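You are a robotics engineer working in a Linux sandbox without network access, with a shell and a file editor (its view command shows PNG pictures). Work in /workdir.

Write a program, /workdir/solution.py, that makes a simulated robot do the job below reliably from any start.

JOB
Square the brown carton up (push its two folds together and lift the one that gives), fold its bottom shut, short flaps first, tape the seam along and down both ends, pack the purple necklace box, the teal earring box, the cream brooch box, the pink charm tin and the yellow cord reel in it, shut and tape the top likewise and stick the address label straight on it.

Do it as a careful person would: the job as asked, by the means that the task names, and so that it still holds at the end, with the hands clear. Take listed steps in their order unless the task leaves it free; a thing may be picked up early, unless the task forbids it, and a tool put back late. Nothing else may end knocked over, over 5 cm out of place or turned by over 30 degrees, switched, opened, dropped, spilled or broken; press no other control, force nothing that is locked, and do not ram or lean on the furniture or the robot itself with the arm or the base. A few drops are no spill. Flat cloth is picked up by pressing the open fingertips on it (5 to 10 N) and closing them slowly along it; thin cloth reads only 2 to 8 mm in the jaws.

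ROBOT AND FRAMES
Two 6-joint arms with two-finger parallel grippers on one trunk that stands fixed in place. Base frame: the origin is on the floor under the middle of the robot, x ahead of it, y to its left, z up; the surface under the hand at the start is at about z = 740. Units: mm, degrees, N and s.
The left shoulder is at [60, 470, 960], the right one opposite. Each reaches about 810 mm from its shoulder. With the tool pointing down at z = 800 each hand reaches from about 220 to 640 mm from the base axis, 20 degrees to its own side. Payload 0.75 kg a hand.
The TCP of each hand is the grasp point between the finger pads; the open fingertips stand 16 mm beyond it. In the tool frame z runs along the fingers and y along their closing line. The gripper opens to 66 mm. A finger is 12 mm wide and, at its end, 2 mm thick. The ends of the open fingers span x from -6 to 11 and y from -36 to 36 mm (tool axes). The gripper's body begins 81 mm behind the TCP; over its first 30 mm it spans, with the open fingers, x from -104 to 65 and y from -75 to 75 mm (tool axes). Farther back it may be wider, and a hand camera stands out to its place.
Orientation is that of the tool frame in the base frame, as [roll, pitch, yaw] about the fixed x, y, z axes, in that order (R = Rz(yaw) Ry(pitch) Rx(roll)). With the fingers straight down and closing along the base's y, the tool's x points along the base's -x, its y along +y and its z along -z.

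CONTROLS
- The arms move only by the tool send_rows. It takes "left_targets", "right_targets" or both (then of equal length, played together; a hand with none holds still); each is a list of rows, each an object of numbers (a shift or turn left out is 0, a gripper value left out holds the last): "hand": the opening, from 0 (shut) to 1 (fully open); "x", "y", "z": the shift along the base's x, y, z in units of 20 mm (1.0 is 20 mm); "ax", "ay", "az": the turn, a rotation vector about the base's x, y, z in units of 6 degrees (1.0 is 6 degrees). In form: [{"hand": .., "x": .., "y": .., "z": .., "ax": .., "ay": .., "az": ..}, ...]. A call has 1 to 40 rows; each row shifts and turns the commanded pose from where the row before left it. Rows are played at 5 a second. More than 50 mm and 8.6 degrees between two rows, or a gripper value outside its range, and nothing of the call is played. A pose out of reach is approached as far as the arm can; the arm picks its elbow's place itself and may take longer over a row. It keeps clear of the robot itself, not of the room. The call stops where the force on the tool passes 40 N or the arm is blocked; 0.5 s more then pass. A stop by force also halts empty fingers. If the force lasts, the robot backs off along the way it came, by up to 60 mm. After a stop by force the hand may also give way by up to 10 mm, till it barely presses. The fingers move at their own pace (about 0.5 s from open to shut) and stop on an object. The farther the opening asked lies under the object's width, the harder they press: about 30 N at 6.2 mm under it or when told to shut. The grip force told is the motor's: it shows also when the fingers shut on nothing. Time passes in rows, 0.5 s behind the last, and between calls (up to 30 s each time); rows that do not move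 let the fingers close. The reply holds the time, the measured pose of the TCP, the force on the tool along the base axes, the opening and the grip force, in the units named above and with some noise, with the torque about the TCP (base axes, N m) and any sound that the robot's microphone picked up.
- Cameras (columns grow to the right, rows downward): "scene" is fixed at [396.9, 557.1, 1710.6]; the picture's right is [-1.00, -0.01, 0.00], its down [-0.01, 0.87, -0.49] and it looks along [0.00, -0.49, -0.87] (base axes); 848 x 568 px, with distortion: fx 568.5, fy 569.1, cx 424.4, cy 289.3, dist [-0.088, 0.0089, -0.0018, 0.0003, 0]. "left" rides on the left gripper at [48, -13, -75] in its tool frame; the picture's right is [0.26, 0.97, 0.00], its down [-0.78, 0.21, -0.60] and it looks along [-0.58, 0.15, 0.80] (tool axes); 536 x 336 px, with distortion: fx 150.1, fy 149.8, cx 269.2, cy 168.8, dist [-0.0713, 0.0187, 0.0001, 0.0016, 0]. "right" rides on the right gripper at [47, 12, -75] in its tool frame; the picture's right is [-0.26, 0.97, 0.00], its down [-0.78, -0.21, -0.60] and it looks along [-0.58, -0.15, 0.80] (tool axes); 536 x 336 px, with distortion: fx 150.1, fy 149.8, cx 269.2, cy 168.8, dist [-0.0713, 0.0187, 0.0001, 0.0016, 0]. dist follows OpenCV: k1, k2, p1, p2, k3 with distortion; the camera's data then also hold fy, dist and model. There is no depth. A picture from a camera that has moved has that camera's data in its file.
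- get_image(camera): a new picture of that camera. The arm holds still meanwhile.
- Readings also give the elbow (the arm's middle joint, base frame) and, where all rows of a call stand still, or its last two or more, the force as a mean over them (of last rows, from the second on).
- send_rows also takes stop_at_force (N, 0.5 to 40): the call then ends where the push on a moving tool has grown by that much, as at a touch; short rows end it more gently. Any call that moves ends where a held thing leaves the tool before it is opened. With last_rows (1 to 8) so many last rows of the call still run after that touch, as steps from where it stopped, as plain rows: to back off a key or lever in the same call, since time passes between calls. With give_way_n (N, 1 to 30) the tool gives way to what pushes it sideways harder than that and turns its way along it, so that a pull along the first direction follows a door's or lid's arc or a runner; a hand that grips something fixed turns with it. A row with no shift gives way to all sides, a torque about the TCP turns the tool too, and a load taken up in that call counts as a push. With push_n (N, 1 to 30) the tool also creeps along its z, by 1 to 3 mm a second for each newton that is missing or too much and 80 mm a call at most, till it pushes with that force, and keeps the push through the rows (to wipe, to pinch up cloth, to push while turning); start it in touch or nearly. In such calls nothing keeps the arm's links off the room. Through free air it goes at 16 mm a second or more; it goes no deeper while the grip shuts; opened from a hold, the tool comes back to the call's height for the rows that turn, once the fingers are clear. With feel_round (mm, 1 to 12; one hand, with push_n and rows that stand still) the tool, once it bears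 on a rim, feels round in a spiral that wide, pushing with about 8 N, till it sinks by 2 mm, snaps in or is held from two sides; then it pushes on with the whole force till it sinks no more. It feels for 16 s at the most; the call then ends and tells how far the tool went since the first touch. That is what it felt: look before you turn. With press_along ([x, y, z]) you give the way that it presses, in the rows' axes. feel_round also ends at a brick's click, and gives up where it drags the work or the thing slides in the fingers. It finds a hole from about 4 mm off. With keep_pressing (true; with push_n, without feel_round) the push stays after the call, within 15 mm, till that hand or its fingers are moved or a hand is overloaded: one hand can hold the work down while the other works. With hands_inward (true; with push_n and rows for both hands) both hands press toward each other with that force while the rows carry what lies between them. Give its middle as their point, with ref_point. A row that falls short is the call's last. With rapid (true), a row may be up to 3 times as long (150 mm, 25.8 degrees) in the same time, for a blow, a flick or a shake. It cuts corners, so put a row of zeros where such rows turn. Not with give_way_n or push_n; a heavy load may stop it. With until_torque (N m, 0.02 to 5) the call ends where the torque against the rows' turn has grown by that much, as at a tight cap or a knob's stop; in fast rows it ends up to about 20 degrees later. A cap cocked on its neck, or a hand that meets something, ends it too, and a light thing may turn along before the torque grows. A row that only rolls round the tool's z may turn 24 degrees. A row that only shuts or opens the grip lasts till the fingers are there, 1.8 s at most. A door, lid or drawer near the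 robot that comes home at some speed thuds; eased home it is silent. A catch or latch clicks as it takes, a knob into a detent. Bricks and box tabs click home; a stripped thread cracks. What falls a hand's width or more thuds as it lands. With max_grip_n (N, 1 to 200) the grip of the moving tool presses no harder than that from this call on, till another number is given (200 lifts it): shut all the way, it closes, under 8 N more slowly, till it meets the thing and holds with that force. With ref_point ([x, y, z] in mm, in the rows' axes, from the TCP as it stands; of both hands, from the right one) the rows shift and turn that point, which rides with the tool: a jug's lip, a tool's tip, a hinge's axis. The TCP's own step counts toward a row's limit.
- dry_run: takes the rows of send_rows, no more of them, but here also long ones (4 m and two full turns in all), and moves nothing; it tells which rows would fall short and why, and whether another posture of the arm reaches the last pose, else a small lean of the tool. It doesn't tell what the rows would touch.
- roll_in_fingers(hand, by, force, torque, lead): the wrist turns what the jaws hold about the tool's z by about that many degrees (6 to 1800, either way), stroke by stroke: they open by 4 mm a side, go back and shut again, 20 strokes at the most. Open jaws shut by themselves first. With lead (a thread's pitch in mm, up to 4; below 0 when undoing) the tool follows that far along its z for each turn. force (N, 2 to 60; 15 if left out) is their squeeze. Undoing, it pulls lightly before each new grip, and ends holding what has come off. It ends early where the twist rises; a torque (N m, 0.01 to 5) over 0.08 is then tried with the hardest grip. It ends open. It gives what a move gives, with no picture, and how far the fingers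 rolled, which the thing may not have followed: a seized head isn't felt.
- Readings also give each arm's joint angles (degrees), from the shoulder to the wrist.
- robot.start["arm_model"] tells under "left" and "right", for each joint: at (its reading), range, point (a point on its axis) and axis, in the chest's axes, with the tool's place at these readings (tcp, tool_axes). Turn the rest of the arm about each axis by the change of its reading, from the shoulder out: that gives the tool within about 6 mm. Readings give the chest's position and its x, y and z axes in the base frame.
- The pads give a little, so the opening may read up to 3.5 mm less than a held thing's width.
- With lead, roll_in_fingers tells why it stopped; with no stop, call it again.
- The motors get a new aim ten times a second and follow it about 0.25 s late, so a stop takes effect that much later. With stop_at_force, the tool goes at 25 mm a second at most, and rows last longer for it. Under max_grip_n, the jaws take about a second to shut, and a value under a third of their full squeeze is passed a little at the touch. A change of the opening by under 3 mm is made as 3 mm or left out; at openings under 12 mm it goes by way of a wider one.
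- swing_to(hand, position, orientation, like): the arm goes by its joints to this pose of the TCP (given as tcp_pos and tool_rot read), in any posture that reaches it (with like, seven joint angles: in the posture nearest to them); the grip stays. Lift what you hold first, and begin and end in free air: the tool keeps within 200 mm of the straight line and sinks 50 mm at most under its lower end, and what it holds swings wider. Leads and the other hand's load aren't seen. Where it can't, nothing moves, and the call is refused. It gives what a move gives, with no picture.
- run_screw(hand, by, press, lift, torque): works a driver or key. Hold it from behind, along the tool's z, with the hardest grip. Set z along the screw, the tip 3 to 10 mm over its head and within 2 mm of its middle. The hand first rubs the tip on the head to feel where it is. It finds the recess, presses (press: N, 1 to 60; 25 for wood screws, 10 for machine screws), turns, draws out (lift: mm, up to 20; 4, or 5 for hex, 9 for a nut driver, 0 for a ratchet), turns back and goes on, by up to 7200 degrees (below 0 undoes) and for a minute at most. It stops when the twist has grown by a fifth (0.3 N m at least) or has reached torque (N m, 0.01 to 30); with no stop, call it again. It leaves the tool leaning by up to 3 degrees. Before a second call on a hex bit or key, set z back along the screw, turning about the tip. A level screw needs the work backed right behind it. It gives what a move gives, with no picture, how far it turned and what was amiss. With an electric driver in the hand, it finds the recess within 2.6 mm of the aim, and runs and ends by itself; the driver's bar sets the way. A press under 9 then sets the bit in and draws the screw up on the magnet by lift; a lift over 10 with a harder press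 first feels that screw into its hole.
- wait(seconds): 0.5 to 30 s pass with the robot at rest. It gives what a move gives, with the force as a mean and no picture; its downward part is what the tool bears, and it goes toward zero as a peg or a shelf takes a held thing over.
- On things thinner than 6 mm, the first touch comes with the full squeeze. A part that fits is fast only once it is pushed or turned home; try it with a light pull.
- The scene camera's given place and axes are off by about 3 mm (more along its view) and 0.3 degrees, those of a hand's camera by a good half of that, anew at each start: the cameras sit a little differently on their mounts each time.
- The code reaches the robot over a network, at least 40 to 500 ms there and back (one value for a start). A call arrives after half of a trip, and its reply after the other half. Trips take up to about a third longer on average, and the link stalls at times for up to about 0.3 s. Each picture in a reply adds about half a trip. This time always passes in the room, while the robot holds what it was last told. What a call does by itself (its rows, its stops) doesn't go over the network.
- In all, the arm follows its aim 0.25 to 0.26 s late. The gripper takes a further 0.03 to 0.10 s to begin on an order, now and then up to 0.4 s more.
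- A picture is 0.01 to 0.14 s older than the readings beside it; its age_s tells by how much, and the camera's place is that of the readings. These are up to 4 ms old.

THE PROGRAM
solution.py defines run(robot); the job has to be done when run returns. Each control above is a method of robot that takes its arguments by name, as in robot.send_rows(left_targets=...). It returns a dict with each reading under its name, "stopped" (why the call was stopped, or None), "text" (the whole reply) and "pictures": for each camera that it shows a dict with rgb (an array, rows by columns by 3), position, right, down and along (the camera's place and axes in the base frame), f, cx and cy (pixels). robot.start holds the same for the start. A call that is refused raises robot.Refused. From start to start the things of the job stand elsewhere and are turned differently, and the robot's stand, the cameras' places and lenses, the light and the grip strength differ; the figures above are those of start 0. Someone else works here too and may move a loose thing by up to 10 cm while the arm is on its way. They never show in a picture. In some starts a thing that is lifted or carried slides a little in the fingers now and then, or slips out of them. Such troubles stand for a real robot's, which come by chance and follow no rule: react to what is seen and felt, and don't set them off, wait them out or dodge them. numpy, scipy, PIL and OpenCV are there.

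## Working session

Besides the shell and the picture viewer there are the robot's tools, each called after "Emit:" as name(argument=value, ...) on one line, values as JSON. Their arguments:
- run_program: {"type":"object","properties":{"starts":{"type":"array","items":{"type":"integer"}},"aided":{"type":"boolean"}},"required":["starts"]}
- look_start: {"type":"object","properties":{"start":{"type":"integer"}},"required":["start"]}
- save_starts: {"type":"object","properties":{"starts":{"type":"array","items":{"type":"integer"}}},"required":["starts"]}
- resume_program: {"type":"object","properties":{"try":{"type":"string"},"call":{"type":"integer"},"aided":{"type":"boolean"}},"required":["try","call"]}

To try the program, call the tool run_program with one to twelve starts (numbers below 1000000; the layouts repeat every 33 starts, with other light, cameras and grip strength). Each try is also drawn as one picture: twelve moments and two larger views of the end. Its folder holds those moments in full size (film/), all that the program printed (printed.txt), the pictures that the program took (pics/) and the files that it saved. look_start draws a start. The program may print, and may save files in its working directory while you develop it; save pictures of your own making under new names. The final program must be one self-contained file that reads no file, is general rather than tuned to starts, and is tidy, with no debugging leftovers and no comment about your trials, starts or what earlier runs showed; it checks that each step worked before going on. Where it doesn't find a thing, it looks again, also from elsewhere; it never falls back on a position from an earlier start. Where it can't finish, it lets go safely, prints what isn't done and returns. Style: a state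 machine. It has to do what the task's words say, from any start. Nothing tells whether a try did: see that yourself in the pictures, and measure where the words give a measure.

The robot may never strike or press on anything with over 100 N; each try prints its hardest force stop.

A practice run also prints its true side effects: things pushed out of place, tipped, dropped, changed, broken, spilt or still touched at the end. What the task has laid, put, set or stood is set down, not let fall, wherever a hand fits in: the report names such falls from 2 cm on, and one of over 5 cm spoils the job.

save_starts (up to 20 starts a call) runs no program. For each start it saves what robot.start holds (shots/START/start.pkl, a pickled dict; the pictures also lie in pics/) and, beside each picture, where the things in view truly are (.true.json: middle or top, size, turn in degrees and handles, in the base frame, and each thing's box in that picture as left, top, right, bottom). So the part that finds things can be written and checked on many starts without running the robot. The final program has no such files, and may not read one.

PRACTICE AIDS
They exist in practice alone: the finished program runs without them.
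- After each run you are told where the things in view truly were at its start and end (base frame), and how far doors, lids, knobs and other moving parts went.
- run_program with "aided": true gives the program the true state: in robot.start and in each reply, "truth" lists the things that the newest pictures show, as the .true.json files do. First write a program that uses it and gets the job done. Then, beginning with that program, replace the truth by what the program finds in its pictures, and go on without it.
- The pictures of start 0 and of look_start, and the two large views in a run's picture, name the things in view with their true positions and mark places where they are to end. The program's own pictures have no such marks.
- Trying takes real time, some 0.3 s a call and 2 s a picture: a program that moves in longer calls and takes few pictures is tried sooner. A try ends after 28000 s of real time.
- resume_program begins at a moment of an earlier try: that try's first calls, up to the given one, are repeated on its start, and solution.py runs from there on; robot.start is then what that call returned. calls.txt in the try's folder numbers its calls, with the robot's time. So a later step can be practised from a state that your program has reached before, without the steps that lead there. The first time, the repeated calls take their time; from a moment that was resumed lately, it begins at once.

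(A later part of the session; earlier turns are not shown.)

```bash
cd /workdir; cat src/ways.py; cat src/dev.py
```

```text
from room import *

# ---------------------------------------------------------------- ways of the hands

EDGE = vec(9, 0, 16)            # the edge of the fingertips that hooks under a fold
PINCH = vec(-34, 0, 0)          # where the label is held
SCOOP = 50.0                    # how far open the jaws come at the label
UPSIDE_DOWN, UPRIGHT = TABLE + HEIGHT / 2 + FLAP - 1, TABLE + HEIGHT / 2 + CARD / 2


def level(v):
    return unit(np.asarray(v) * [1, 1, 0])


def fingertips(p, R):
    return place(TIP, p, R)


def backed(T, by):
    return T @ pose(-Z * by)


def lying(crease, along, corner, roll):
    """The open tube on the crease between its front and right walls, with the front wall raised by roll."""
    x = along * cosd(roll) + Z * sind(roll)
    R = np.column_stack([x, np.cross(np.cross(along, Z), x), np.cross(along, Z)])
    return Carton(pose(crease + R @ (vec(LENGTH - WIDTH * cosd(corner), WIDTH * sind(corner), 0) / 2), R), corner)


def even_roll(corner):
    """The roll at which both folds of a lying tube are level."""
    return math.degrees(math.atan2(WIDTH * sind(corner), LENGTH + WIDTH * cosd(corner)))


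def folds(carton):
    half = vec(LENGTH + WIDTH * cosd(carton.corner), -WIDTH * sind(carton.corner), 0) / 2
    return {side: apply(carton.T, half * SIDE[side]) for side in SIDE}


def span(points):
    return np.linalg.norm(points["left"] - points["right"])


def hooks(carton, leans, slack, heights=None):
    """Both hands with their fingertips under the folds of a lying tube."""
    along = np.cross(Z, level(carton.T[:3, 2]))
    out = {}
    for (side, p), lean in zip(folds(carton).items(), leans):
        way = along * SIDE[side]
        p = p + way * slack / 2
        p[2] = p[2] if heights is None else heights[side]
        out[side] = place(EDGE, p, aim(leaning(way, lean), x=-way))
    return out


def standing(place, seam, up):
    """The pose of the carton that stands on the table with one end up and its seam at this heading."""
    return pose((*place[:2], UPRIGHT if up == TOP else UPSIDE_DOWN), rot(Z, seam) @ np.diag([1, up, up]))


def seam_frame(carton):
    """The middle of the standing carton's upper face, with x along the seam and away from the robot."""
    x = level(carton.T[:3, 0]) * (1 if carton.T[0, 0] > 0 else -1)
    return pose(carton.T[:3, 3] + Z * (HEIGHT + CARD) / 2, rot(Z, heading(x)))


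def upper(carton):
    return TOP if carton.T[2, 2] > 0 else BOTTOM


def on_flap(carton, wall, angle, radius, R, out=3.0, aside=0.0):
    """Fingertips on the outer face of an upper flap that stands at this angle."""
    return fingertips(apply(carton.flap(upper(carton), wall, angle), (aside, out, radius)), R)


def tumble(carton, goal):
    """The carton on its way to a goal, a little above the table, and at last set down."""
    path = [carton.copy(blend(carton.T, goal, s)) for s in [*np.linspace(0, 1, 7), 1]]
    lows = [min(box.frame(300)[:, 2].min() for box in step.boxes()) for step in path]
    return [step.copy(shifted(step.T, Z * (TABLE + clear - low))) for step, low, clear in zip(path, lows, [12] * 7 + [-2])]


def clasp(carton, tilt, along):
    """Both hands with the ends of their fingers on the long walls. These hold only if they stand nearly square on them."""
    out = {}
    for side, roll, lean in (("left", 0, 4), ("right", 10, tilt)):
        wall = carton.wall(carton.facing(Y * SIDE[side], LONG))
        R = aim(-level(wall[:3, 1]), x=-Z) @ rot(Z, roll) @ rot(Y, lean)
        out[side] = place((-4, 0, 16), apply(wall, Y * CARD / 2) + seam_frame(carton)[:3, :3] @ (along, 0, 15), R)
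    return out


def withdrawn(poses, by):
    return {side: backed(T, by) for side, T in poses.items()}


def squeezing(poses, force):
    """Pushes of both hands toward each other."""
    way = unit(poses["right"][:3, 3] - poses["left"][:3, 3])
    return {side: way * SIDE[side] * force for side in SIDE}


def carried(poses, carton, path):
    """The poses of hands that hold the carton on its way."""
    return [{side: step.T @ inv(carton.T) @ T for side, T in poses.items()} for step in path]


def by_handle(along, lean, turn=0.0, aside=0.0):
    """The hand round the handle of the lying gun, in its frame."""
    return place((-4, 0, 16), (along, aside - 17, -26), rot(Z, turn) @ aim(leaning(-X, lean), x=X))


def gun_pose(seam, along, height, slant):
    """The tape gun with its roller over the seam; at a slant of 180 it hangs straight down."""
    x = Z * cosd(slant) + X * sind(slant)
    return seam @ place(ROLLER, (along, 0, height), np.column_stack([x, np.cross(-Y, x), -Y]))


def together(poses):
    """Turns a list of poses for both hands into a list for each hand."""
    return {side: [both[side] for both in poses] for side in poses[0]}


def ends(ways, index):
    return {side: way[index] for side, way in ways.items()}


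def lifted(poses, by):
    return {side: shifted(T, Z * by) for side, T in poses.items()}


def best(choices, rate, enough=15.0):
    """The first choice that leaves enough room, or else the one that leaves most."""
    top, winner = -1e9, None
    for choice in choices:
        room = rate(choice)
        if room > top:
            top, winner = room, choice
        if room >= enough:
            break
    return winner, top


def pinch(slant, sign):
    """The fingertips on the free end of the flat label, in its frame; they come at it aslant."""
    return fingertips(PINCH - Y * 0.4 * slant, rot(Z, slant) @ aim(X, x=Y * sign))


def scooping(pitch, slant, sign, bend, out=0.0):
    """The open hand with its lower finger under the label's free end, which it has bent up so far."""
    end = vec(-19, 0, 0) - rot(Y, bend) @ X * 38
    return pose(end, rot(Y, pitch)) @ shifted(pinch(slant, sign), (51 + 6 * bend / pitch, 0, SCOOP / 2 - out))


def laying(angle):
    """The label's pinched end, seen at this angle from where its other end is to lie."""
    return place(PINCH, vec(57, 0, 3) + rot(Y, angle) @ (PINCH - X * 57), rot(Y, 40))


def dab(along, up, toward, lean, sign):
    """The open fingertips over the label's middle line, in its frame."""
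    way = rot(Z, toward) @ X
    return fingertips((along, 0, up), aim(leaning(way, lean), x=way * sign))


def gaze(side, p, lean, toward, roll):
    """A pose to look from, given for the left hand and mirrored for the right."""
    way = rot(Z, toward * SIDE[side]) @ X
    return pose(np.multiply(p, [1, SIDE[side], 1]), rot(np.cross(way, Z), lean) @ rot(Z, roll * SIDE[side]) @ aim(-Z, x=X))


def watching(side, target, distance=350.0):
    """A hand that looks down at a point from its own side."""
    return place(Z * distance, target, aim(vec(0.2, -0.87 * SIDE[side], -1), x=Z))


def facing_end(side, turn, lean):
    """A hand that looks at the end of the carton that lies to its side, in the seam's frame."""
    out = -X * SIDE[side]
    return place(Z * 150, out * LENGTH / 2 - Z * 55, aim(leaning(rot(Z, -turn) @ out, lean), x=Z))
"""Development helpers: resumable state, truth, printing."""
import pickle, os, time, json, sys, traceback
from job import *
from scipy.optimize import least_squares
np.set_printoptions(precision=1, suppress=True, linewidth=200, legacy='1.25')
NAMES = {'purple necklace box':'necklace box','teal earring box':'earring box','cream brooch box':'brooch box','pink charm tin':'charm tin','yellow cord reel':'cord reel','grey project board':'board','red tape gun':'gun','address label':'label'}
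fm = lambda v, m='%.0f': ','.join(m % x for x in np.ravel(v))
def key(r):
    return '/workdir/states/%s_%s_%s.pkl' % (r['t'], '_'.join(map(str, r['left_tcp_pos'])), '_'.join(map(str, r['right_tcp_pos'])))
def nearest(r):
    want = np.array([r['t'], *r['left_tcp_pos'], *r['right_tcp_pos']]); c = []
    for f in os.listdir('/workdir/states'):
        d = np.abs(np.array(f[:-4].split('_'), float) - want)
        if d[0] < 0.35 and d[1:].max() < 1.2: c.append((round(d[0], 1) + (d[1:].max() > 0.55), -os.path.getmtime('/workdir/states/' + f), f))
    return '/workdir/states/' + min(c)[2]
def txt(a):
    if isinstance(a, dict): return '{' + ' '.join(f'{str(k)[:1]}:{txt(v)}' for k, v in a.items()) + '}'
    if isinstance(a, np.ndarray): return fm(a, '%.1f')
    if isinstance(a, float): return '%.1f' % a
    return str(a)
class Bot(Mover):
    n = 0
    def __getstate__(s): return {k: v for k, v in s.__dict__.items() if k not in ('robot', 'reply')}
    def call(s, name, **kw):
        s.n += 1
        if not hasattr(s, 'heard'): s.heard = collections.Counter()
        r = super().call(name, **kw)
        for l in r['text'].split('\n'):
            if 'heard' in l and set(re.findall(r'\w+', l)) - {'heard', 'rip'}: print(f'    [{s.n}]', l)
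        return r
    def play(s, *a, **kw):
        r = super().play(*a, **kw)
        if r: print(f'    [{s.n}] STOP', r[:400 if 'FULL' in os.environ else 90])
        return r
    def free(s, left=None, right=None, **kw):
        try: super().free(left, right, **kw)
        finally:
            for h, w in (('left', left), ('right', right)):
                if w is not None and gap(s.arm[h].at, w[-1] if isinstance(w, list) else w)[0] > 5: s.show('SHORT', h[0])
    def show(s, tag='', hands='lr'):
        out = f'  [{s.n}] {tag}'
        for h in SIDE:
            if h[0] not in hands: continue
            a = s.arm[h]; T = a.at; G = a.goal
            out += f' | {h[0].upper()} p={fm(T[:3,3])} e={fm(T[:3,3]-G[:3,3])} r={fm(to_rotvec(T[:3,:3]@G[:3,:3].T))} F={fm(a.force)} j={a.jaws:.0f}'
        print(out)
def gun_true(t, prior):
    c = np.array(t['centre']); h = np.array(t['handles'][0]) - c
    def res(v):
        R = from_rotvec(v) @ prior[:3, :3]
        return np.r_[R @ vec(-93.2, -17, 0) - h, np.degrees(np.arccos(np.clip(R[2, 2], -1, 1))) - t['tilt'], wrap(heading(R[:, 0]) - t['yaw']) * np.hypot(*R[:2, 0]), v * 0.05]
    return pose(c, from_rotvec(least_squares(res, vec(.1, .1, .1)).x) @ prior[:3, :3])
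def carton_true(truth, guess=None):
    if guess is None:
        t = truth['brown carton']; A = rot(Z, t['yaw'] + 180) @ X; guess = Carton(pose(t['centre'], np.column_stack([A, Z, np.cross(A, Z)])))
    c = guess.copy(); T0 = c.T; obs = []
    for k, t in truth.items():
        if not k.startswith('brown carton') or 'inside' in k: continue
        w = k.split()[2:]
        if not w: obs.append(('wall', 'front', t))
        elif w[1] == 'wall':
            obs.append(('wall', w[0], t)); c.corner = t['now'] if w[0] != 'back' else 180 - t['now']
        else:
            e = TOP if w[1] == 'top' else BOTTOM; c.flaps[e, w[0]] = t['now']; obs.append((e, w[0], t))
    if not obs: return c
    def res(v):
        c.T = pose(T0[:3, 3] + v[:3], from_rotvec(v[3:]) @ T0[:3, :3]); r = [v * 0.003]
        for e, w, t in obs:
            if e == 'wall': r.append(c.wall(w)[:3, 3] - t['centre'])
            else:
                F = c.flap(e, w); r += [F[:3, 3] - t['pivot'], apply(F, Z * FLAP / 2) - t['centre'], 60 * np.cross(F[:3, 0], t['axis'])]
        return np.concatenate(r)
    s = least_squares(res, np.ones(6) * 0.01); r = res(s.x); c.err = np.abs(r[6:]).max()
    return c
def ctxt(c): return f'c={fm(c.T[:3,3])} x={fm(c.T[:3,0],"%.2f")} z={fm(c.T[:3,2],"%.2f")} th={c.corner:.1f} B={fm([c.flaps[BOTTOM,w] for w in WALLS])} T={fm([c.flaps[TOP,w] for w in WALLS])}'
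def true_things(truth):
    out = {}
    for k, t in truth.items():
        if k not in NAMES: continue
        n = NAMES[k]; out[n] = Thing(n, pose(t['centre'], rot(Z, t['yaw'] + 90 * (n == 'label'))), SHAPES[n]); out[n].tilt = t.get('tilt', 0)
        if n == 'label': out['feeder'] = Thing('feeder', out[n].T, SHAPES['feeder'])
    return out
class DevEyes(Eyes):
    truth = {}; all = None; G = np.eye(4)
    def look(s, *cams):
        s.truth = {}; return super().look(*cams)
    def take(s, cam):
        r = s.hands.call('get_image', camera=cam); p = r['pictures'][cam]
        s.truth.update({t['name']: t for t in r.get('truth', [])}); s.all = dict(s.all or {}, **s.truth)
        nm = f'{s.hands.n:04d}{cam[0]}_{s.job.state}'
        cv2.imwrite(nm + '.png', p['rgb'][..., ::-1])
        pickle.dump(dict(pic={k: v for k, v in p.items() if k != 'rgb'}, truth=r.get('truth'), arm=s.hands.arm, things=s.things, error=s.seats[cam], G=s.G, guesses=s.job.guesses), open(nm + '.pkl', 'wb'))
        return View(cam, p, s.arm, s.seats[cam])
    def survey(s, views):
        s.quiet = True; m = super().survey(views); s.quiet = False
        json.dump(s.all, open('layout.json', 'w')); pickle.dump(s.things, open('things.pkl', 'wb'))
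        print('grip', [s.arm[h].squeeze for h in SIDE])
        if s.all and not m:
            th = true_things(s.all); th['carton'] = carton_true(s.all); N = [n for n in th if n not in ('feeder', 'board')]
            A = np.array([th[n].T[:3, 3] for n in N]); B = np.array([s.things[n].T[:3, 3] for n in N])
            x = least_squares(lambda x: (apply(pose((x[0], x[1], 0), rot(Z, x[2])), A) - B)[:, :2].ravel(), [0, 0, 0.1], loss='cauchy').x
            s.G = pose((x[0], x[1], 0), rot(Z, x[2])); print('G', fm(x, '%.1f'), 'errors', ' '.join(fm(d) for d in (B - apply(s.G, A))[:, :2]))
        return m
    quiet = False
    def note(s, kind, *a):
        n = f'    [{s.hands.n}]'
        if kind == 'carton':
            c, share, reach = a
            if c is None: print(n, 'CARTON NOT SEEN'); return
            out = ''
            if 'brown carton' in s.truth or any(k.startswith('brown carton') for k in s.truth):
                t = carton_true(s.truth, c.copy(inv(s.G) @ c.T)); t.T = s.G @ t.T; d = gap(t.T, c.T); e = upper(t); f = [c.flaps[e, w] - t.flaps[e, w] for w in WALLS]
                if d[0] > 4 or d[1] > 2 or abs(t.corner - c.corner) > 3 or (s.job.state == 'check' and c.stands() and e not in s.job.taped and np.abs(f).max() > 6): out = f'ERR {fm(c.T[:3,3]-t.T[:3,3])} {d[1]:.0f} th {c.corner-t.corner:.0f} fl {fm(f)}'
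            if out or s.job.state in ('check', 'recover') or gap(c.T, s.things['carton'].T)[0] > 6:
                print(n, f'c={fm(c.T[:3,3])} yaw={heading(c.T[:3,0] if abs(c.T[2,0])<0.7 else c.T[:3,2]):.0f} th={c.corner:.0f} fl={fm([c.flaps[upper(c),w] for w in WALLS])} off=%.0f/%.0f' % gap(c.T, s.things['carton'].T), f'{share:.2f}' + '+' * (reach > 0), out)
        elif kind == 'find':
            name, T, top = a; t = true_things(s.truth).get(name)
            if s.quiet:
                if top < 0.07: print(n, 'weak', name, '%.3f' % top)
            elif T is None: print(n, 'no', name)
            else:
                d = T[:3, 3] - apply(s.G, t.T[:3, 3]) if t else 0 * Z; m = np.linalg.norm(T[:3, 3] - s.things[name].T[:3, 3])
                if np.linalg.norm(d) > 4 or m > 5 or top < 0.06: print(n, name, 'ERR', fm(d), 'moved %.0f' % m, '%.3f' % top)
        elif kind == 'held':
            name, T, share = a; out = ''; arm = s.arm['right' if name == 'gun' else 'left']
            if T is None: print(n, 'HELD NOT SEEN'); return
            if name == 'gun' and 'red tape gun' in s.truth: e = apply(T, ROLLER) - apply(s.G @ gun_true(s.truth['red tape gun'], T), ROLLER)
            elif name in true_things(s.truth): e = T[:3, 3] - apply(s.G, true_things(s.truth)[name].T[:3, 3])
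            else: e = 0 * Z
            d = gap(T, arm.at @ arm.hold)
            if np.abs(e).max() > 5 or d[0] > 9 + 8 * (name == 'gun') or share < 0.22: print(n, 'held', name, 'moved %.0f/%.0f' % d, '%.2f' % share, 'ERR', fm(e))
        elif kind == 'label':
            S = inv(seam_frame(s.things['carton'])); L = S @ a[0]; t = s.truth.get('address label'); out = ''
            if t: out = f"true {fm(apply(S @ s.G, t['centre']))} yaw {wrap(t['yaw'] + heading((S @ s.G)[:3, 0]), 90):.0f} z {fm(t['foot_top_z'])}"
            print(n, 'label', fm(L[:2, 3]), 'yaw %.1f' % wrap(heading(L[:3, 0]), 180), '%.2f' % a[1], out)
        else: print(n, kind, *(('%.2f' % x if isinstance(x, float) else txt(x)) for x in a))
def note(s, *a): print(f'    [{s.hands.n}]', *map(txt, a))
Job.note = note
Job.astray = np.eye(4); Job.laid = False; Job.flawed = []; Job.snaps = 99
def mark(job):
    """makes a moment that can be resumed"""
    if job.state in ('check', None): return
    job.hands.play({'left': [(job.arm['left'].aimed, job.arm['left'].push)]}, {}); job.eyes.truth = {}
    pickle.dump(job, open(key(job.hands.reply), 'wb'))
    print(f'[{job.hands.n}] t={job.hands.reply["t"]:.0f} {job.state}')
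def begin(robot):
    if robot.start['t'] > 0:
        job = pickle.load(open(nearest(robot.start), 'rb')); job.hands.robot = robot; job.hands.reply = robot.start
        return job
    hands = Bot(robot)
    job = Job(hands, DevEyes(hands)); job.eyes.job = job
    return job
def drive(job, until=()):
    try:
        while job.state and job.state not in until:
            job.step(); mark(job)
    except Exception:
        print(traceback.format_exc()[-700:]); return False
    return True
CAMS = dict(left=([48, -13, -75], [[0.26, 0.97, 0], [-0.78, 0.21, -0.6], [-0.58, 0.15, 0.8]]), right=([47, 12, -75], [[-0.26, 0.97, 0], [-0.78, -0.21, -0.6], [-0.58, -0.15, 0.8]]))
def camera_pose(h, p, target, up=Z, low=22):
    """tool pose with the camera at p, the target `low` degrees above the picture's middle"""
    u, _, vt = np.linalg.svd(np.column_stack(CAMS[h][1])); C = u @ vt @ rot(X, low)
    a = unit(target - p); d = unit(-up + a * (up @ a)); W = np.column_stack([np.cross(d, a), d, a])
    return place(CAMS[h][0], p, W @ C.T)
def trace(job, cams=('scene',), what='carton'):
    """prints the truth after every move"""
    hands = job.hands; play = Bot.play
    def traced(s, *a, **k):
        r = play(s, *a, **k); e = job.eyes; e.truth = {}
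        for cam in cams: e.take(cam)
        if what == 'carton' and any(k.startswith('brown') for k in e.truth):
            trace.c = carton_true(e.truth, getattr(trace, 'c', job.carton)); c = trace.c.copy(e.G @ trace.c.T)
            print('   ', s.n, f'c={fm(c.T[:3,3])} roll={np.degrees(np.arcsin(c.T[2,0])):.0f} tip={np.degrees(np.arcsin(c.T[2,2])):.0f} th={c.corner:.0f} low={min(b.frame(300)[:,2].min() for b in c.boxes()):.0f}', 'tips', *(fm(apply(inv(c.T), apply(s.arm[h].at, EDGE + Y * y)) - apply(inv(c.T), folds(c)[h])) for h in SIDE for y in (33, -33)), 'F', *(fm(s.arm[h].force[1:]) for h in SIDE))
        elif what in e.truth: t = e.truth[what]; print('   ', s.n, t['centre'], t.get('yaw'), t.get('tilt'), t.get('foot_top_z')); s.show()
        return r
    Bot.play = traced
def roller(j, tag=''):
    e = j.eyes; a = j.arm['right']; e.truth = {}; e.take('scene')
    if 'red tape gun' not in e.truth: e.take('right')
    c = carton_true(e.truth, j.carton.copy(inv(e.G) @ j.carton.T)); S = seam_frame(c); T = gun_true(e.truth['red tape gun'], a.at @ a.hold); M = inv(seam_frame(j.carton))
    print(tag, 'goal', fm(apply(M @ a.goal @ a.hold, ROLLER)), 'at', fm(apply(M @ a.at @ a.hold, ROLLER)), 'true', fm(apply(inv(S) @ T, ROLLER)), 'play', fm(to_rotvec((inv(a.at @ a.hold) @ e.G @ T)[:3, :3])), 'carton', fm((M @ e.G @ S)[:2, 3]), 'F', fm(M[:3, :3] @ a.force), 'rips', j.hands.heard['rip'])
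```

```bash
cd /workdir; grep -n "def " src/job.py | sed -n 30,200p; sed -n '/def take_goods/,/def fetch_label/p' src/job.py
```

```text
331:        def edges():
334:        def squeeze(force):
337:        def hooked(tube):
341:        def give(tube, shut):
380:        def raised(corner, lift=0.0):
390:        def landing(crease):
394:        def rate(crease):
414:    def upend(self, end, among, goals, staggers):
420:        def grips(carton, pitch, stagger, depth=18):
426:        def plan(goal, pitch, stagger):
432:        def rate(choice):
447:    def stand_up(self):
453:    def fold(self, choices, singly, jointly, force, but):
458:        def at(choice, angle, out=0.0, up=0.0):
468:        def bend(sides, start, stop, force, **options):
473:        def rate(choice):
499:    def fold_short(self):
512:    def drag(self):
517:        def way(choice):
541:    def fold_long(self):
553:    def line_up(self):
561:    def gun_place(self, home):
567:        def rate(T):
573:    def room_at_gun(self, grip):
576:    def sight_gun(self):
577:        def hover(gun):
583:    def take_gun(self, gun, grip):
595:    def leave_gun(self, T):
605:    def fetch_gun(self):
620:    def shift_gun(self):
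632:    def holds(self, beside):
639:    def room_to_tape(self):
644:    def press(self, beside):
651:    def let_up(self):
654:    def hold_flaps(self):
662:    def roll(self, *way, along=0.0, down=0.0, step=4, **options):
678:    def tape_far_end(self):
696:    def lay(self, start, end):
698:        def over(along, height=ROLLER_RADIUS):
713:    def parted(self):
720:    def tape_seam(self):
733:    def by_near_wall(self, depth, out=0.0):
739:    def stick(self, depth):
748:    def tape_near_end(self):
768:    def return_gun(self):
782:    def inspect_tape(self):
800:    def flip(self):
806:        def plan(place, along):
811:        def rate(choice):
830:    def stand_upright(self):
836:    def spread(self):
842:        def at(out, up, lean=25):
846:        def arc(start, end):
858:    def pick(self, thing, grip):
877:    def put(self, way, opening):
890:    def set_down(self, T):
897:    def way_in(self, name, tilt, sign):
904:    def take_goods(self):
910:        def grip(yaw, tilt):
928:    def stow_goods(self):
943:    def room_to_take(self, thing, grip):
946:    def bring_near(self, thing):
960:        def spot(x, y):
965:        def rate(T):
979:    def shift_goods(self):
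986:    def fetch_label(self):
991:        def way(choice):
1016:    def dabbing(self, side, place, points, boxes=()):
1022:    def label_turned(self, droop):
1029:    def lay_label(self):
1033:        def way(place):
1036:        def rate(place):
1060:    def pin_label(self):
1075:    def smooth_label(self):
1081:        def on(along, up):
1094:def run(robot):
    def take_goods(self):
        """Picks up the next of the goods, with a grip that leaves room to set it down in the carton."""
        name = GOODS[len(self.packed)]
        thing = self.sight("left", name, lambda thing: self.overlook("left", thing))
        half = thing.parts[0].half

        def grip(yaw, tilt):
            return thing.T @ fingertips(Z * (half[2] - 10), rot(Z, yaw) @ aim(-Z, x=X) @ rot(Y, tilt))

        yaws = range(0, 360, 30) if thing.parts[0].drum else (0, 180)
        taking = {(yaw, tilt): self.room_to_take(thing, grip(yaw, tilt)) for yaw in yaws for tilt in (0, 10, -10)}
        if max(taking.values()) < 3:
            if np.all(np.abs(apply(inv(self.carton.T), thing.T[:3, 3])) < (LENGTH / 2, WIDTH / 2, HEIGHT / 2)):
                self.packed.append(name)
                return "check"
            return self.bring_near(thing)
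        putting = {(tilt, sign): self.rate({"left": self.way_in(name, tilt, sign)}, GOODS + ("bottom flap", "table"), 2 * half[1] + 8) + 3
                   for tilt in (0, 10, -10) for sign in (1, -1)}
        yaw, tilt, sign = self.choose([(yaw, tilt, sign) for tilt, sign in putting for yaw in yaws],
                                      lambda choice: min(taking[choice[:2]], putting[choice[1:]]), 8)
        self.stowing = tilt, sign, inv(grip(yaw, tilt)) @ thing.T
        self.pick(thing, grip(yaw, tilt))
        return "stow_goods"

    def stow_goods(self):
        """Sets what the left hand holds down in the carton."""
        arm, (tilt, sign, meant) = self.arm["left"], self.stowing
        name = arm.load.name
        self.hands.travel(left=self.way_in(name, tilt, sign)[0], step=35)
        self.still_standing()
        self.eyes.held("left")
        self.still_holding("left")
        if gap(meant, arm.hold)[0] > 15 or meant[:3, 2] @ arm.hold[:3, 2] < cosd(15):
            return "shift_goods"
        slip = (meant - arm.hold)[:3, 3] * [1, 0, 1]
        self.put([T @ pose(slip) for T in self.way_in(name, tilt, sign)], 2 * SHAPES[name][0].half[1] + 8)
        self.packed.append(name)
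        return "check"

    def room_to_take(self, thing, grip):
        return self.rate({"left": [shifted(grip, Z * 55), grip]}, (thing.name, "board", "table"), OPEN)

    def bring_near(self, thing):
        """Takes one of the goods that lies too far off with the hand leaning back, and sets it down within reach."""
        box, middle = thing.parts[0], thing.T[:3, 3]
        back = level(shoulder("left") - middle)
        turns = range(0, 360, 30) if box.drum else range(0, 360, 90 if 2 * box.half[0] < 58 else 180)
        grips = []
        for lean, turn, along in itertools.product((15, 20, 25, 30, 35), turns, (0, 25, -25) if box.half[0] > 50 else (0,)):
            R = aim(leaning(back, lean), x=rot(Z, turn) @ thing.T[:3, 0])
            if abs(R[2, 1]) < sind(23):
                grips.append(fingertips(apply(thing.T, (along, 0, box.half[2] - 11 - 10 * abs(R[2, 1]))), R))
        grip, room = best(sorted(grips, key=lambda T: abs(T[2, 1])), lambda T: self.room_to_take(thing, T), 4)
        if room < -4:
            raise Trouble(f"the {thing.name} lies out of reach")

        def spot(x, y):
            T = pose((x, y, 0), thing.T[:3, :3])
            ground = self.room.ground(box.moved(T))
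            return ground and shifted(T, Z * (ground + box.half[2]))

        def rate(T):
            moved = T @ inv(thing.T)
            return min(self.room.space([box.moved(T)], (thing.name, "board")) - 15, self.room_to_take(thing, moved @ grip),
                       self.room.inset("table", box.moved(T).frame()).min() - 10,
                       max(self.room_to_take(thing, T @ fingertips(Z * (box.half[2] - 10), aim(-Z, x=X * sign))) for sign in (1, -1)))

        spots = [T for x in range(320, 560, 30) for y in range(200, 480, 30) if (T := spot(x, y)) is not None]
        goal = best(sorted(spots, key=lambda T: gap(T, thing.T)[0]), rate, 15)[0]
        self.note("bring near", thing.name, grip[2, :3], room, goal[:3, 3], rate(goal))
        self.stowing = None
        self.pick(thing, grip)
        self.homes[thing.name] = goal
        return "shift_goods"

    def shift_goods(self):
        """Sets what the left hand holds down on the table, to take it anew."""
        self.set_down(self.homes[self.arm["left"].load.name])
        return "check"

    # ------------------------------------------------------------ labelling

    def fetch_label(self):
```

```bash
cd /workdir; cat runs/151_start145/log.txt | cut -c1-220; cat runs/151_start122/log.txt | cut -c1-220; cat runs/145_start148/printed.txt | head -30
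```

```text
    [42] easel 673.8,-107.9 -2.05 0.28
    [42] table 245.0,-142.0 -0.39 0.25
    [42] weak board 0.059
    [42] stand 2.1,0.5,-0.5
grip [15.6, 16.1]
G 1.1,3.6,-0.8 errors 2,1 1,0 -0,-0 -0,-1 -1,-0 -0,1 -0,0 0,-1
    [47] c=421,-67,747 yaw=87 th=2 fl=0,0,0,0 off=1/0 0.21 
[48] t=120 make_room
    [48] room -22.1 11.9 380.0,-70.0 80.0
    [48] slide 14.1
    [64] c=383,-67,747 yaw=81 th=3 fl=0,0,0,0 off=4/1 0.23 
[65] t=147 make_room
[66] t=148 square
    [80] {l:413.5,123.5,746.3 r:351.5,-253.3,746.9} [25, 9]
    [81] {l:413.5,123.5,746.3 r:351.2,-251.4,743.3} [25, 11]
    [82] {l:413.5,123.5,746.3 r:351.9,-247.7,743.5} [25, 12]
    [83] {l:413.5,123.5,746.3 r:353.0,-244.2,744.4} [25, 11]
    [84] {l:413.8,122.1,746.4 r:353.2,-242.3,744.9} [19, 16]
    [87] pinched {l:746.1 r:742.9} {l:409.6,122.8,746.9 r:346.2,-239.9,760.4} [24, 20]
    [89] give 20 6.8 [16, 15]
    [104] c=468,-52,818 yaw=90 th=88 fl=0,0,0,0 off=2/0 0.23 
[105] t=217 stand_up
    [43] easel 685.4,-67.7 0.31 0.22
    [43] table 247.8,-77.1 0.09 0.28
    [43] stand 0.1,-0.1,0.2
grip [17.2, 19.6]
G 1.7,-1.4,0.1 errors -0,-0 0,-0 0,0 0,1 -0,-0 0,-1 -0,-0 -0,0
    [48] c=430,-35,747 yaw=90 th=3 fl=0,0,0,0 off=2/0 0.21 
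[49] t=120 make_room
    [49] room -18.2 14.1 420.0,-30.0 80.0
    [49] slide 17.5
    [65] c=420,-30,747 yaw=80 th=3 fl=0,0,0,0 off=0/0 0.22 
[66] t=140 make_room
[67] t=141 square
    [81] {l:453.3,162.7,744.6 r:389.6,-218.6,750.8} [28, 11]
    [82] {l:453.3,162.7,744.7 r:387.4,-214.4,745.8} [27, 14]
    [83] {l:453.3,162.7,744.7 r:387.9,-210.3,747.0} [27, 14]
    [84] {l:453.3,162.7,744.7 r:389.6,-207.3,748.6} [27, 14]
    [85] {l:456.3,160.7,745.4 r:388.5,-203.1,748.8} [26, 14]
    [88] pinched {l:744.6 r:746.1} {l:445.7,160.1,745.0 r:379.9,-203.2,761.2} [23, 19]
    [90] give 20 6.6 [15, 14]
    [105] c=474,-64,818 yaw=90 th=87 fl=0,0,0,0 off=5/0 0.23 
[106] t=210 stand_up
shift_goods: the left hand cannot reach [331. 271. 777.]
shift_goods: the left hand cannot reach [331. 271. 782.]
shift_goods: the left hand cannot reach [331. 271. 788.]
shift_goods: the left hand cannot reach [331. 271. 788.]
shift_goods: the left hand cannot reach [331. 270. 788.]
The carton is packed, taped and labelled.
```

```bash
cd /workdir; sed -n 858,903p src/job.py; cat src/arms.py | sed -n 1,249p
```

```text
    def pick(self, thing, grip):
        """The left hand takes one of the goods and lifts it."""
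        hands, arm = self.hands, self.arm["left"]
        hands.travel(left=shifted(grip, Z * 55), jaws={"left": OPEN})
        self.still_there("left", thing)
        hands.free(left=shifted(grip, Z * 22), step=12)
        if abs(grip[2, 1]) > 0.2:        # the upper finger gets a hold only with the lower one right down
            hands.touch(-Z, 24, left=shifted(grip, Z * 10))
            hands.move(left=shifted(grip, Z * (arm.at[2, 3] + 0.5 - grip[2, 3])), step=4)
        else:
            hands.move(left=grip, step=6)
        if apply(arm.at, fingers(OPEN))[:, 2].min() > thing.T[2, 3] + thing.parts[0].half[2] - 4:
            raise Trouble(f"a finger has come down on the {thing.name}")
        self.seize(2 * thing.parts[0].half[np.abs(grip[:3, 1] @ thing.T[:3, :2]).argmax()], "left", max_grip_n=14, rest=6)
        self.homes[thing.name] = thing.T
        arm.opening, arm.load, arm.hold = arm.jaws, thing, inv(arm.at) @ thing.T
        hands.move(left=shifted(grip, Z * 55), step=12)
        self.still_holding("left")

    def put(self, way, opening):
        """The left hand takes what it holds down along some poses, lets go and comes back."""
        hands, arm = self.hands, self.arm["left"]
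        hands.move(left=way[0], step=12)
        hands.free(left=way[1], step=12)
        hands.move(left=way[2:], step=7)
        self.still_holding("left")
        if arm.at[2, 3] > way[-1][2, 3] + 10:
            raise Trouble(f"the {arm.load.name} does not go down")
        arm.load.T, arm.load = arm.at @ arm.hold, None
        hands.grip(left=opening, max_grip_n=200)
        hands.move(left=way[::-1], step=12)

    def set_down(self, T):
        arm = self.arm["left"]
        self.hands.travel(left=shifted(T @ inv(arm.hold), Z * 56), step=35)
        self.still_holding("left")
        self.eyes.held("left")
        self.put([shifted(T @ inv(arm.hold), Z * up) for up in (56, 23, 1)], OPEN)

    def way_in(self, name, tilt, sign):
        """The poses that take one of the goods to its place in the carton, clear of where the short flaps will swing."""
        seam, (along, across, up) = seam_frame(self.carton), SLOTS[name]
        tip = FLOOR + up + 2 * SHAPES[name][0].half[2] - 8 - seam[2, 3]
        R = aim(-Z, x=Y * sign) @ rot(Y, tilt)
        return [seam @ fingertips((along * share, across, max(tip, z)), R) for share, z in ((0.4, 55), (0.4, 15), (0.4, -15), (1, -40), (1, -99))]

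from bodies import *

# ---------------------------------------------------------------- arms

FRICTION = vec(0.15, 0.42, 0.05, 0.15, 0.22, 0.2)      # degrees by which a moving joint trails its aim
LOAD_FRICTION = vec(0, 0.09, 0.13, 0, 0, 0)            # and per N m of its load
SAG = vec(0, 0.16, 0.12, 0.45, 0.3, 0)                 # degrees per N m of gravity
GIVE = vec(0.355, 0.16, 0.12, 0.55, 0.3, 3.0)           # degrees per N m that the tool puts on its work


class Trouble(Exception):
    """A step did not work."""


def gravity(side, q):
    """Rough torque (N m) that the arm's own weight puts on each joint."""
    T, elbow, wrist = forward(side, q)
    axes = jacobian(side, q)[3:].T
    s = shoulder(side)
    masses = [((s + elbow) / 2, 0.8, 1), ((elbow + wrist) / 2, 0.9, 2), (wrist + T[:3, 2] * 90 - T[:3, 0] * 15, 0.9, 5)]
    return np.array([sum(axes[j] @ np.cross((c - p) / 1000, -9.81 * m * Z) for c, m, last in masses if j <= last)
                     for j, p in enumerate([s, s, elbow, wrist, wrist, wrist])])


class Arm:
    """One arm: turns true poses of the tool into commands, and its readings into true poses."""

    def __init__(self, side, reply):
        self.side = side
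        self.offsets, self.stand = np.zeros(6), np.eye(4)
        self.read(reply)
        self.opening = OPEN
        self.drift = np.zeros(6)
        self.push = np.zeros(3)
        self.command = forward(side, self.q - SAG * gravity(side, self.q))[0]
        self.aimed = self.q.copy()
        self.lost = False
        self.load, self.hold, self.weight = None, None, 0.0

    def read(self, reply):
        s = self.side
        self.raw = pose(reply[s + "_tcp_pos"], Rotation.from_euler("xyz", reply[s + "_tool_rot"], degrees=True).as_matrix())
        self.q = np.delete(np.array(reply[s + "_joint angles"], float), 2)
        self.force = np.array(reply.get(s + "_mean force", reply[s + "_force"]), float)
        self.jaws = reply[s + "_finger_gap"]
        self.squeeze = reply[s + "_gripper_force"]

    def true(self, q):
        return self.stand @ forward(self.side, q + self.offsets)[0]

    @property
    def at(self):
        """Where the tool truly is."""
        return self.true(self.q) @ inv(forward(self.side, self.q)[0]) @ self.raw

    @property
    def goal(self):
        """Where the tool was last sent."""
        return self.true(self.aimed)

    def solve(self, T):
        """Joint readings that put the tool at a true pose; None if it is out of reach."""
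        q = inverse(self.side, inv(self.stand) @ T)
        if q is None:
            return None
        q -= self.offsets
        return q if np.all(q > JOINT_LO + [1, 1, 12, 1, 1, 1]) and np.all(q < JOINT_HI - 1.5) else None

    def plan(self, run):
        """Commands for a run of joint readings and pushes, with friction and sag allowed for."""
        out, last, drift = [], self.aimed, self.drift
        for q, push in run:
            drift = np.clip(drift + (q - last) / 0.2, -1, 1)
            g = gravity(self.side, q)
            lead = drift * (FRICTION + LOAD_FRICTION * np.abs(g)) - SAG * g
            lead += GIVE * np.degrees((push + self.weight * Z) @ jacobian(self.side, q)[:3]) / 1000
            out.append((forward(self.side, q + lead)[0], q, drift, push))
            last = q
        return out

    def halted(self, way, reason):
        """A touch leaves the command on its way, as far as the tool got; other stops make it the measured pose."""
        if "measured one" in reason:
            self.command = self.raw.copy()
        else:
            fine = [blend(A, B, s) for A, B in zip(way, way[1:]) for s in np.linspace(0, 1, 8)]
            lead = way[0][:3, 3] - forward(self.side, self.aimed)[0][:3, 3]
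            ahead = unit(way[-1][:3, 3] - way[0][:3, 3] + 1e-9)
            here = shifted(self.raw, lead - ahead * (lead @ ahead))
            self.command = min(fine, key=lambda T: np.dot(gap(T, here), (1, 0.5)))
        self.aimed = self.q.copy()
        self.push = np.zeros(3)
        self.lost = True

    def resync(self):
        """In free air, what the tool is off its aim tells how far the robot's command has strayed."""
        aimed = forward(self.side, self.aimed)[0]
        self.command = pose(self.command[:3, 3] + self.raw[:3, 3] - aimed[:3, 3],
                            self.command[:3, :3] @ aimed[:3, :3].T @ self.raw[:3, :3])
        self.aimed = self.q.copy()
        self.lost = False


class Hands:
    """Moves one or both arms along true poses."""

    def __init__(self, robot):
        self.robot = robot
        self.reply = robot.start
        self.arm = {side: Arm(side, robot.start) for side in SIDE}
        self.heard = collections.Counter()

    def call(self, name, **arguments):
        try:
            reply = getattr(self.robot, name)(**arguments)
        except self.robot.Refused as refusal:
            raise Trouble(str(refusal)) from refusal
        if "t" in reply:
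            self.reply = reply
            for arm in self.arm.values():
                arm.read(reply)
            self.heard.update(re.findall(r"\w+", " ".join(re.findall(r"heard: (.*)", reply["text"]))))
        return reply

    def play(self, joints, jaws, in_step=False, **options):
        """Plays runs of joint readings, with the jaws set at once or in step with them. Gives the reason if the robot stopped."""
        plans = {s: self.arm[s].plan(run) for s, run in joints.items()}
        steps = {s: [] for s in plans}
        last = {s: self.arm[s].command for s in plans}
        for i in range(len(next(iter(plans.values())))):
            n = max(max(d / 48, a / 8.4) for d, a in (gap(last[s], plans[s][i][0]) for s in plans))
            n = max(1, math.ceil(n))
            for s in plans:
                steps[s] += [(blend(last[s], plans[s][i][0], (k + 1) / n),) + plans[s][i][1:] for k in range(n)]
                last[s] = plans[s][i][0]
        count = len(next(iter(steps.values())))
        openings = {s: [None] * count for s in steps}
        for s, opening in jaws.items():
            openings[s] = np.linspace(self.arm[s].opening if in_step else opening, opening, count + 1)[1:]
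            self.arm[s].opening = opening
        size = math.ceil(count / math.ceil(count / 40))
        for i in range(0, count, size):
            ways = {s: [self.arm[s].command] + [step[0] for step in steps[s][i:i + size]] for s in steps}
            rows = {s + "_targets": list(map(self.row, way, way[1:], openings[s][i:])) for s, way in ways.items()}
            reply = self.call("send_rows", **rows, **options)
            for s in steps:
                arm = self.arm[s]
                if reply["stopped"]:
                    arm.halted(ways[s], reply["stopped"])
                else:
                    arm.command, arm.aimed, arm.drift, arm.push = steps[s][i:i + size][-1]
            if reply["stopped"]:
                for arm in self.arm.values():
                    if "measured one" in reply["stopped"]:
                        arm.halted(None, reply["stopped"])
                return reply["stopped"]
        return None

    @staticmethod
    def row(A, B, opening):
        shift = (B[:3, 3] - A[:3, 3]) / 20
        turn = to_rotvec(B[:3, :3] @ A[:3, :3].T) / 6
        row = dict(zip(("x", "y", "z", "ax", "ay", "az"), (round(float(v), 5) for v in (*shift, *turn))))
        if opening is not None:
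            row["hand"] = float(np.clip(opening / OPEN, 0, 1))
        return row

    def move(self, left=None, right=None, step=25.0, turn=7.0, jaws=None, rest=1, push=None, least=1, **options):
        """Takes the tools straight through true poses, at so many mm and degrees a row."""
        jaws = jaws or {}
        ways = {s: w if isinstance(w, list) else [w] for s, w in (("left", left), ("right", right)) if w is not None}
        here = {s: self.arm[s].goal for s in SIDE if s in {*ways, *jaws, *(push or ())}}
        joints = {s: [self.arm[s].aimed] for s in here}
        for i in range(max([len(w) for w in ways.values()], default=0)):
            there = {s: ways[s][min(i, len(ways[s]) - 1)] if s in ways else here[s] for s in here}
            n = max(least, math.ceil(max(max(d / step, a / turn) for d, a in (gap(here[s], there[s]) for s in here)) - 1e-6))
            for s in here:
                for k in range(n):
                    T = blend(here[s], there[s], (k + 1) / n)
                    q = self.arm[s].solve(T)
                    if q is None:
                        raise Trouble(f"the {s} hand cannot reach {np.round(T[:3, 3])}")
                    joints[s].append(q)
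            here = there
        runs = {}
        for s, run in joints.items():
            before = self.arm[s].push
            after = np.asarray((push or {}).get(s, before), float)
            run = run[1:] or run * least
            run = [(q, before + (after - before) * (k + 1) / len(run)) for k, q in enumerate(run)]
            runs[s] = run + run[-1:] * rest
        if stopped := self.play(runs, jaws, **options):
            raise Trouble(stopped.partition(" (the")[0])

    def persist(self, **options):
        """A move that is taken up once more if the robot stops at a jerk."""
        try:
            self.move(**options)
        except Trouble:
            self.move(**options)

    def spread(self, routes, step):
        """Rows of joint readings, as many for each arm, that lead along routes."""
        runs = {s: [self.arm[s].aimed] for s in routes}
        for s, route in routes.items():
            for q in route:
                last = runs[s][-1]
                n = math.ceil(max(gap(forward(s, last)[0], forward(s, q)[0])[0], np.abs(q - last).max() * 5.5) / step)
                runs[s] += list(np.linspace(last, q, n + 1)[1:]) + [q]
        count = max(map(len, runs.values()))
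        return {s: (run + run[-1:] * count)[1:count] for s, run in runs.items()}

    def glide(self, runs, jaws):
        """Plays runs through free air. Gives the reason if the robot stopped, unless it has lost what it carried."""
        stopped = self.play({s: [(q, np.zeros(3)) for q in run] for s, run in runs.items()}, jaws)
        if stopped and "left the tool" in stopped:
            raise Trouble("what the hand carried has slipped out")
        return stopped

    def grip(self, left=None, right=None, rest=3, **options):
        jaws = {s: v for s, v in (("left", left), ("right", right)) if v is not None}
        self.move(jaws=jaws, rest=rest, **options)

    def free(self, left=None, right=None, within=2.5, **options):
        """A move through free air that ends on the pose."""
        ways = {s: w if isinstance(w, list) else [w] for s, w in (("left", left), ("right", right)) if w is not None}
        for attempt in range(3):
            self.move(**ways, **options)
            ways = {s: w[-1:] for s, w in ways.items() if gap(self.arm[s].at, w[-1])[0] > within or self.arm[s].lost}
            if not ways or attempt == 2:
                break
            for s in ways:
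                self.arm[s].resync()
        for s, way in ways.items():
            if gap(self.arm[s].at, way[-1])[0] > 14:
                raise Trouble(f"the {s} hand stops {gap(self.arm[s].at, way[-1])[0]:.0f} mm short")

    def touch(self, way, most, left=None, right=None, **options):
        """From these poses the hands feel their way on, by so many mm at most. Tells whether all met something."""
        starts = {s: T for s, T in (("left", left), ("right", right)) if T is not None}
        self.move(**starts, step=6, **options)
        trail = {s: (self.arm[s].goal[:3, 3] - self.arm[s].at[:3, 3]) @ way for s in starts}
        for depth in np.arange(3, most + 1, 3):
            self.move(**{s: shifted(starts[s], way * depth) for s in trail}, rest=1)
            trail = {s: min(before, behind) for s, before in trail.items()
                     if (behind := (self.arm[s].goal[:3, 3] - self.arm[s].at[:3, 3]) @ way) < min(before, 1.5) + 3.5}
            if not trail:
                return True
        return False
```

```bash
cd /workdir; sed -n 1,196p src/room.py
```

```text
from arms import *

# ---------------------------------------------------------------- room

PLATFORM = block((-500, 180), (-600, 600), (600, 833), name="platform")
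LEVER = vec(8, 7, 6, 2.5, 3.5, 1.5)        # about how many mm of the hand's way one degree of each joint makes
ROAMING = np.array([[-110, -70, 25, -165, 10, -168], [110, 68, 165, 165, 118, 168]], float)
REACH = 590.0
GIRTH = np.r_[85, np.full(12, 40)]          # the radius of the arm at its elbow, and elsewhere
GUARD = 8.0                                 # how near to its own platform the robot lets an arm come


def other(side):
    return "left" if side == "right" else "right"


def body(arm, q=None, loaded=True):
    """An arm with what it holds, as boxes."""
    q = arm.aimed if q is None else q
    _, elbow, wrist = forward(arm.side, q + arm.offsets)
    parts = PALM + finger_boxes(arm.opening) + [part.moved(arm.hold) for part in (arm.load.parts if arm.load and loaded else ())]
    T = arm.true(q)
    return [part.moved(T, "hand") for part in parts] + [beam(shoulder(arm.side), elbow, 100), beam(elbow, wrist, 70)]


def off_line(P, a, b):
    """How far points (rows, points, 3) lie from one line piece for each row."""
    a, d = a[:, None], (b - a)[:, None]
    s = np.clip(((P - a) * d).sum(-1) / (d * d).sum(-1), 0, 1)
    return np.linalg.norm(P - a - s[..., None] * d, axis=-1).min(1)


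class Room:
    """What stands where, and how the arms get past it."""

    def __init__(self, arms):
        self.arm = arms
        self.things = {}

    def boxes(self, but=()):
        held = [arm.load for arm in self.arm.values()]
        out = [PLATFORM] + [box for thing in self.things.values() if not any(thing is load for load in held) for box in thing.boxes()]
        return [box for box in out if not any(word in box.name for word in but)]

    def clearance(self, side, Q, boxes, opening=None, most=60.0):
        """For rows of joint readings, how near the arm comes to some boxes, and the hand to its own arm."""
        arm = self.arm[side]
        T, elbow, wrist = forward(side, np.atleast_2d(Q) + arm.offsets)
        local = [fingers(arm.opening if opening is None else opening), PALM_POINTS]
        local = np.vstack(local + [apply(arm.hold, part.frame()) for part in (arm.load.parts if arm.load else ())])
        P = apply(arm.stand, local @ T[:, :3, :3].transpose(0, 2, 1) + T[:, None, :3, 3])
        middle = P.mean(1)
        radius = np.linalg.norm(local - local.mean(0), axis=1).max()
        limbs = np.concatenate([np.linspace(elbow, wrist, 9, axis=1), np.linspace(shoulder(side), elbow, 7, axis=1)[:, 3:]], 1)
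        outer = P[:, local[:, 2] > -150]
        base = np.tile(shoulder(side), (len(T), 1))
        out = np.minimum.reduce([np.full(len(T), most), 2 * (off_line(outer, elbow, wrist) - 25),
                                 off_line(outer, base, elbow) - 50, off_line(P, base, base - Z * 120) - 75])
        for box in boxes:
            near = box.distance(middle) < radius + out
            if near.any():
                out[near] = np.minimum(out[near], box.distance(P[near]).min(1))
            girth = 40 if box.name == "hand" else GIRTH + GUARD * (box is PLATFORM)
            out = np.minimum(out, (box.distance(limbs) - girth).min(1))
        return out

    def ease(self, side, Q):
        """How far, in about mm, joint readings are from the ends of the arm's range."""
        Q = np.atleast_2d(Q)
        reach = np.linalg.norm(forward(side, Q + self.arm[side].offsets)[2] - shoulder(side), axis=1)
        return min((REACH - reach.max()) / 2, (JOINT_HI - 3 - Q).min(), (Q - JOINT_LO - 3).min(), Q[:, 4].min() - 8)

    def rate(self, ways, but=(), opening=None, boxes=None):
        """The least room that one or both hands have along lists of poses; very low if they cannot follow them."""
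        runs = {side: [self.arm[side].solve(T) for T in way] for side, way in ways.items()}
        if any(q is None for run in runs.values() for q in run):
            return -1000.0
        runs = {side: np.array(run) for side, run in runs.items()}
        if any(np.abs(np.diff(run, axis=0)).max(initial=0) > 150 for run in runs.values()):
            return -500.0
        boxes = self.boxes(but) if boxes is None else boxes
        least = min(min(self.ease(side, run), self.clearance(side, run, boxes, opening).min()) for side, run in runs.items())
        if len(runs) == 2:
            for left, right in zip(runs["left"], runs["right"]):
                least = min(least, self.clearance("left", left, body(self.arm["right"], right), opening)[0] / 2)
        return least

    def ways_out(self, side, q):
        """Joint readings a little way back, up and to the arm's own side."""
        arm = self.arm[side]
        T = arm.true(q)
        ways = (-T[:3, 2], Z, unit(Z - T[:3, 2] + 1e-6), unit(Z + Y * SIDE[side]), Y * SIDE[side])
        out = [arm.solve(shifted(T, way * by)) for way in ways for by in (40, 90)]
        return [far for far in out if far is not None and np.abs(far - q).max() < 60]

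    def route(self, side, goal, boxes):
        """Joint readings that lead to a goal past some boxes, as wide of them as can be."""
        for margin, attempts in ((22, 150), (15, 400), (8, 800)):
            if path := self.search(side, goal, boxes, float(margin), attempts):
                return path
        raise Trouble(f"the {side} arm finds no clear way")

    def search(self, side, goal, boxes, margin, attempts):
        start = self.arm[side].aimed
        ends = np.array([start, goal])
        room = self.clearance(side, ends, boxes) - 2

        def clear(a, b):
            Q = np.linspace(a, b, 2 + int(np.linalg.norm((b - a) * LEVER) / 16))
            need = np.minimum(margin, (room + 0.12 * np.linalg.norm((Q[:, None] - ends) * LEVER, axis=2)).min(1))
            return all(np.all(self.clearance(side, Q[k::4], boxes, most=margin) >= need[k::4]) for k in (1, 3, 0, 2) if k < len(Q))

        if clear(start, goal):
            return [goal]
        rng = np.random.default_rng(1)
        trees = [[[q]] + [[q, out] for out in self.ways_out(side, q) if clear(q, out)] for q in ends]
        for attempt in range(attempts):
            grown, met = trees[attempt % 2], trees[1 - attempt % 2]
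            spread = 100 + min(2 * attempt, 300)
            middle = start + rng.random() * (goal - start) if rng.random() < 0.6 else grown[rng.integers(len(grown))][-1]
            aimed = middle + rng.normal(size=6) * spread / LEVER / 1.5 - vec(0, 8, 0, 0, 0, 0)
            aimed = np.clip(aimed, *ROAMING)
            branch = min(grown, key=lambda path: np.linalg.norm((path[-1] - aimed) * LEVER))
            q = branch[-1] + (aimed - branch[-1]) * min(1, rng.choice((220, 120, 50)) / (np.linalg.norm((aimed - branch[-1]) * LEVER) + 1e-6))
            if self.ease(side, q) < 0 or not clear(branch[-1], q):
                continue
            grown.append(branch + [q])
            link = min(met, key=lambda path: np.linalg.norm((path[-1] - q) * LEVER))
            if clear(q, link[-1]):
                path = grown[-1] + link[::-1]
                return self.shorten(path[::-1] if attempt % 2 else path, clear)[1:]
        return None

    @staticmethod
    def shorten(path, clear):
        out, i = path[:1], 0
        while i < len(path) - 1:
            i = next(k for k in range(len(path) - 1, i, -1) if k == i + 1 or clear(path[i], path[k]))
            out.append(path[i])
        for share in (0.5, 0.5, 0.3):
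            for k in range(1, len(out) - 1):
                q = out[k] + share * ((out[k - 1] + out[k + 1]) / 2 - out[k])
                if clear(out[k - 1], q) and clear(q, out[k + 1]):
                    out[k] = q
        return out

    def inset(self, name, P):
        """How far points lie inside the rim of the table or the board, as seen from above."""
        top = self.things[name].boxes()[0]
        return (top.half[:2] - np.abs(apply(inv(top.T), P)[:, :2])).min(1)

    def ground(self, box):
        """The height of what a box would stand on there; None if it would lie over a rim."""
        on_board, on_table = (self.inset(name, box.frame()) > 5 for name in ("board", "table"))
        return TABLE + 2 * SHAPES["board"][0].half[2] if on_board.all() else TABLE if on_table.all() and not on_board.any() else None

    def space(self, boxes, but=()):
        """How near some boxes come to the loose things in the room."""
        P = np.vstack([box.frame() for box in boxes])
        return min(box.distance(P).min() for box in self.boxes(("table",) + tuple(but)))


class Mover(Hands):
    """Hands that know the room."""

    def __init__(self, robot):
        super().__init__(robot)
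        self.room = Room(self.arm)

    def travel(self, left=None, right=None, jaws=None, but=(), step=45.0):
        """Takes one or both hands through free air to a pose."""
        goals = {side: self.arm[side].solve(T) for side, T in (("left", left), ("right", right)) if T is not None}
        if any(q is None for q in goals.values()):
            raise Trouble("a hand cannot reach its place")
        for side, opening in (jaws or {}).items():
            self.arm[side].opening = opening
        room, boxes = self.room, self.room.boxes(but)
        for _ in range(3):
            order = sorted(goals, key=lambda s: -room.clearance(s, goals[s], body(self.arm[other(s)]))[0])
            routes, at = {}, {side: arm.aimed for side, arm in self.arm.items()}
            for side in order:
                routes[side] = room.route(side, goals[side], boxes + body(self.arm[other(side)], at[other(side)]))
                at[side] = goals[side]
            runs = self.spread(routes, step)
            together = len(runs) == 2 and all(room.clearance("left", a, body(self.arm["right"], b))[0] > 45
                                              for a, b in zip(runs["left"], runs["right"]))
            batches = [runs] if together else [self.spread({side: routes[side]}, step) for side in order]
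            if not any(self.glide(batch, {s: o for s, o in (jaws or {}).items() if s in batch}) for batch in batches):
                break
        else:
            raise Trouble("an arm is stopped on its way")
        for side in goals:
            if self.arm[side].lost or gap(self.arm[side].at, self.arm[side].goal)[0] > 12:
                T = self.arm[side].goal
                self.arm[side].resync()
                self.free(**{side: T})
```

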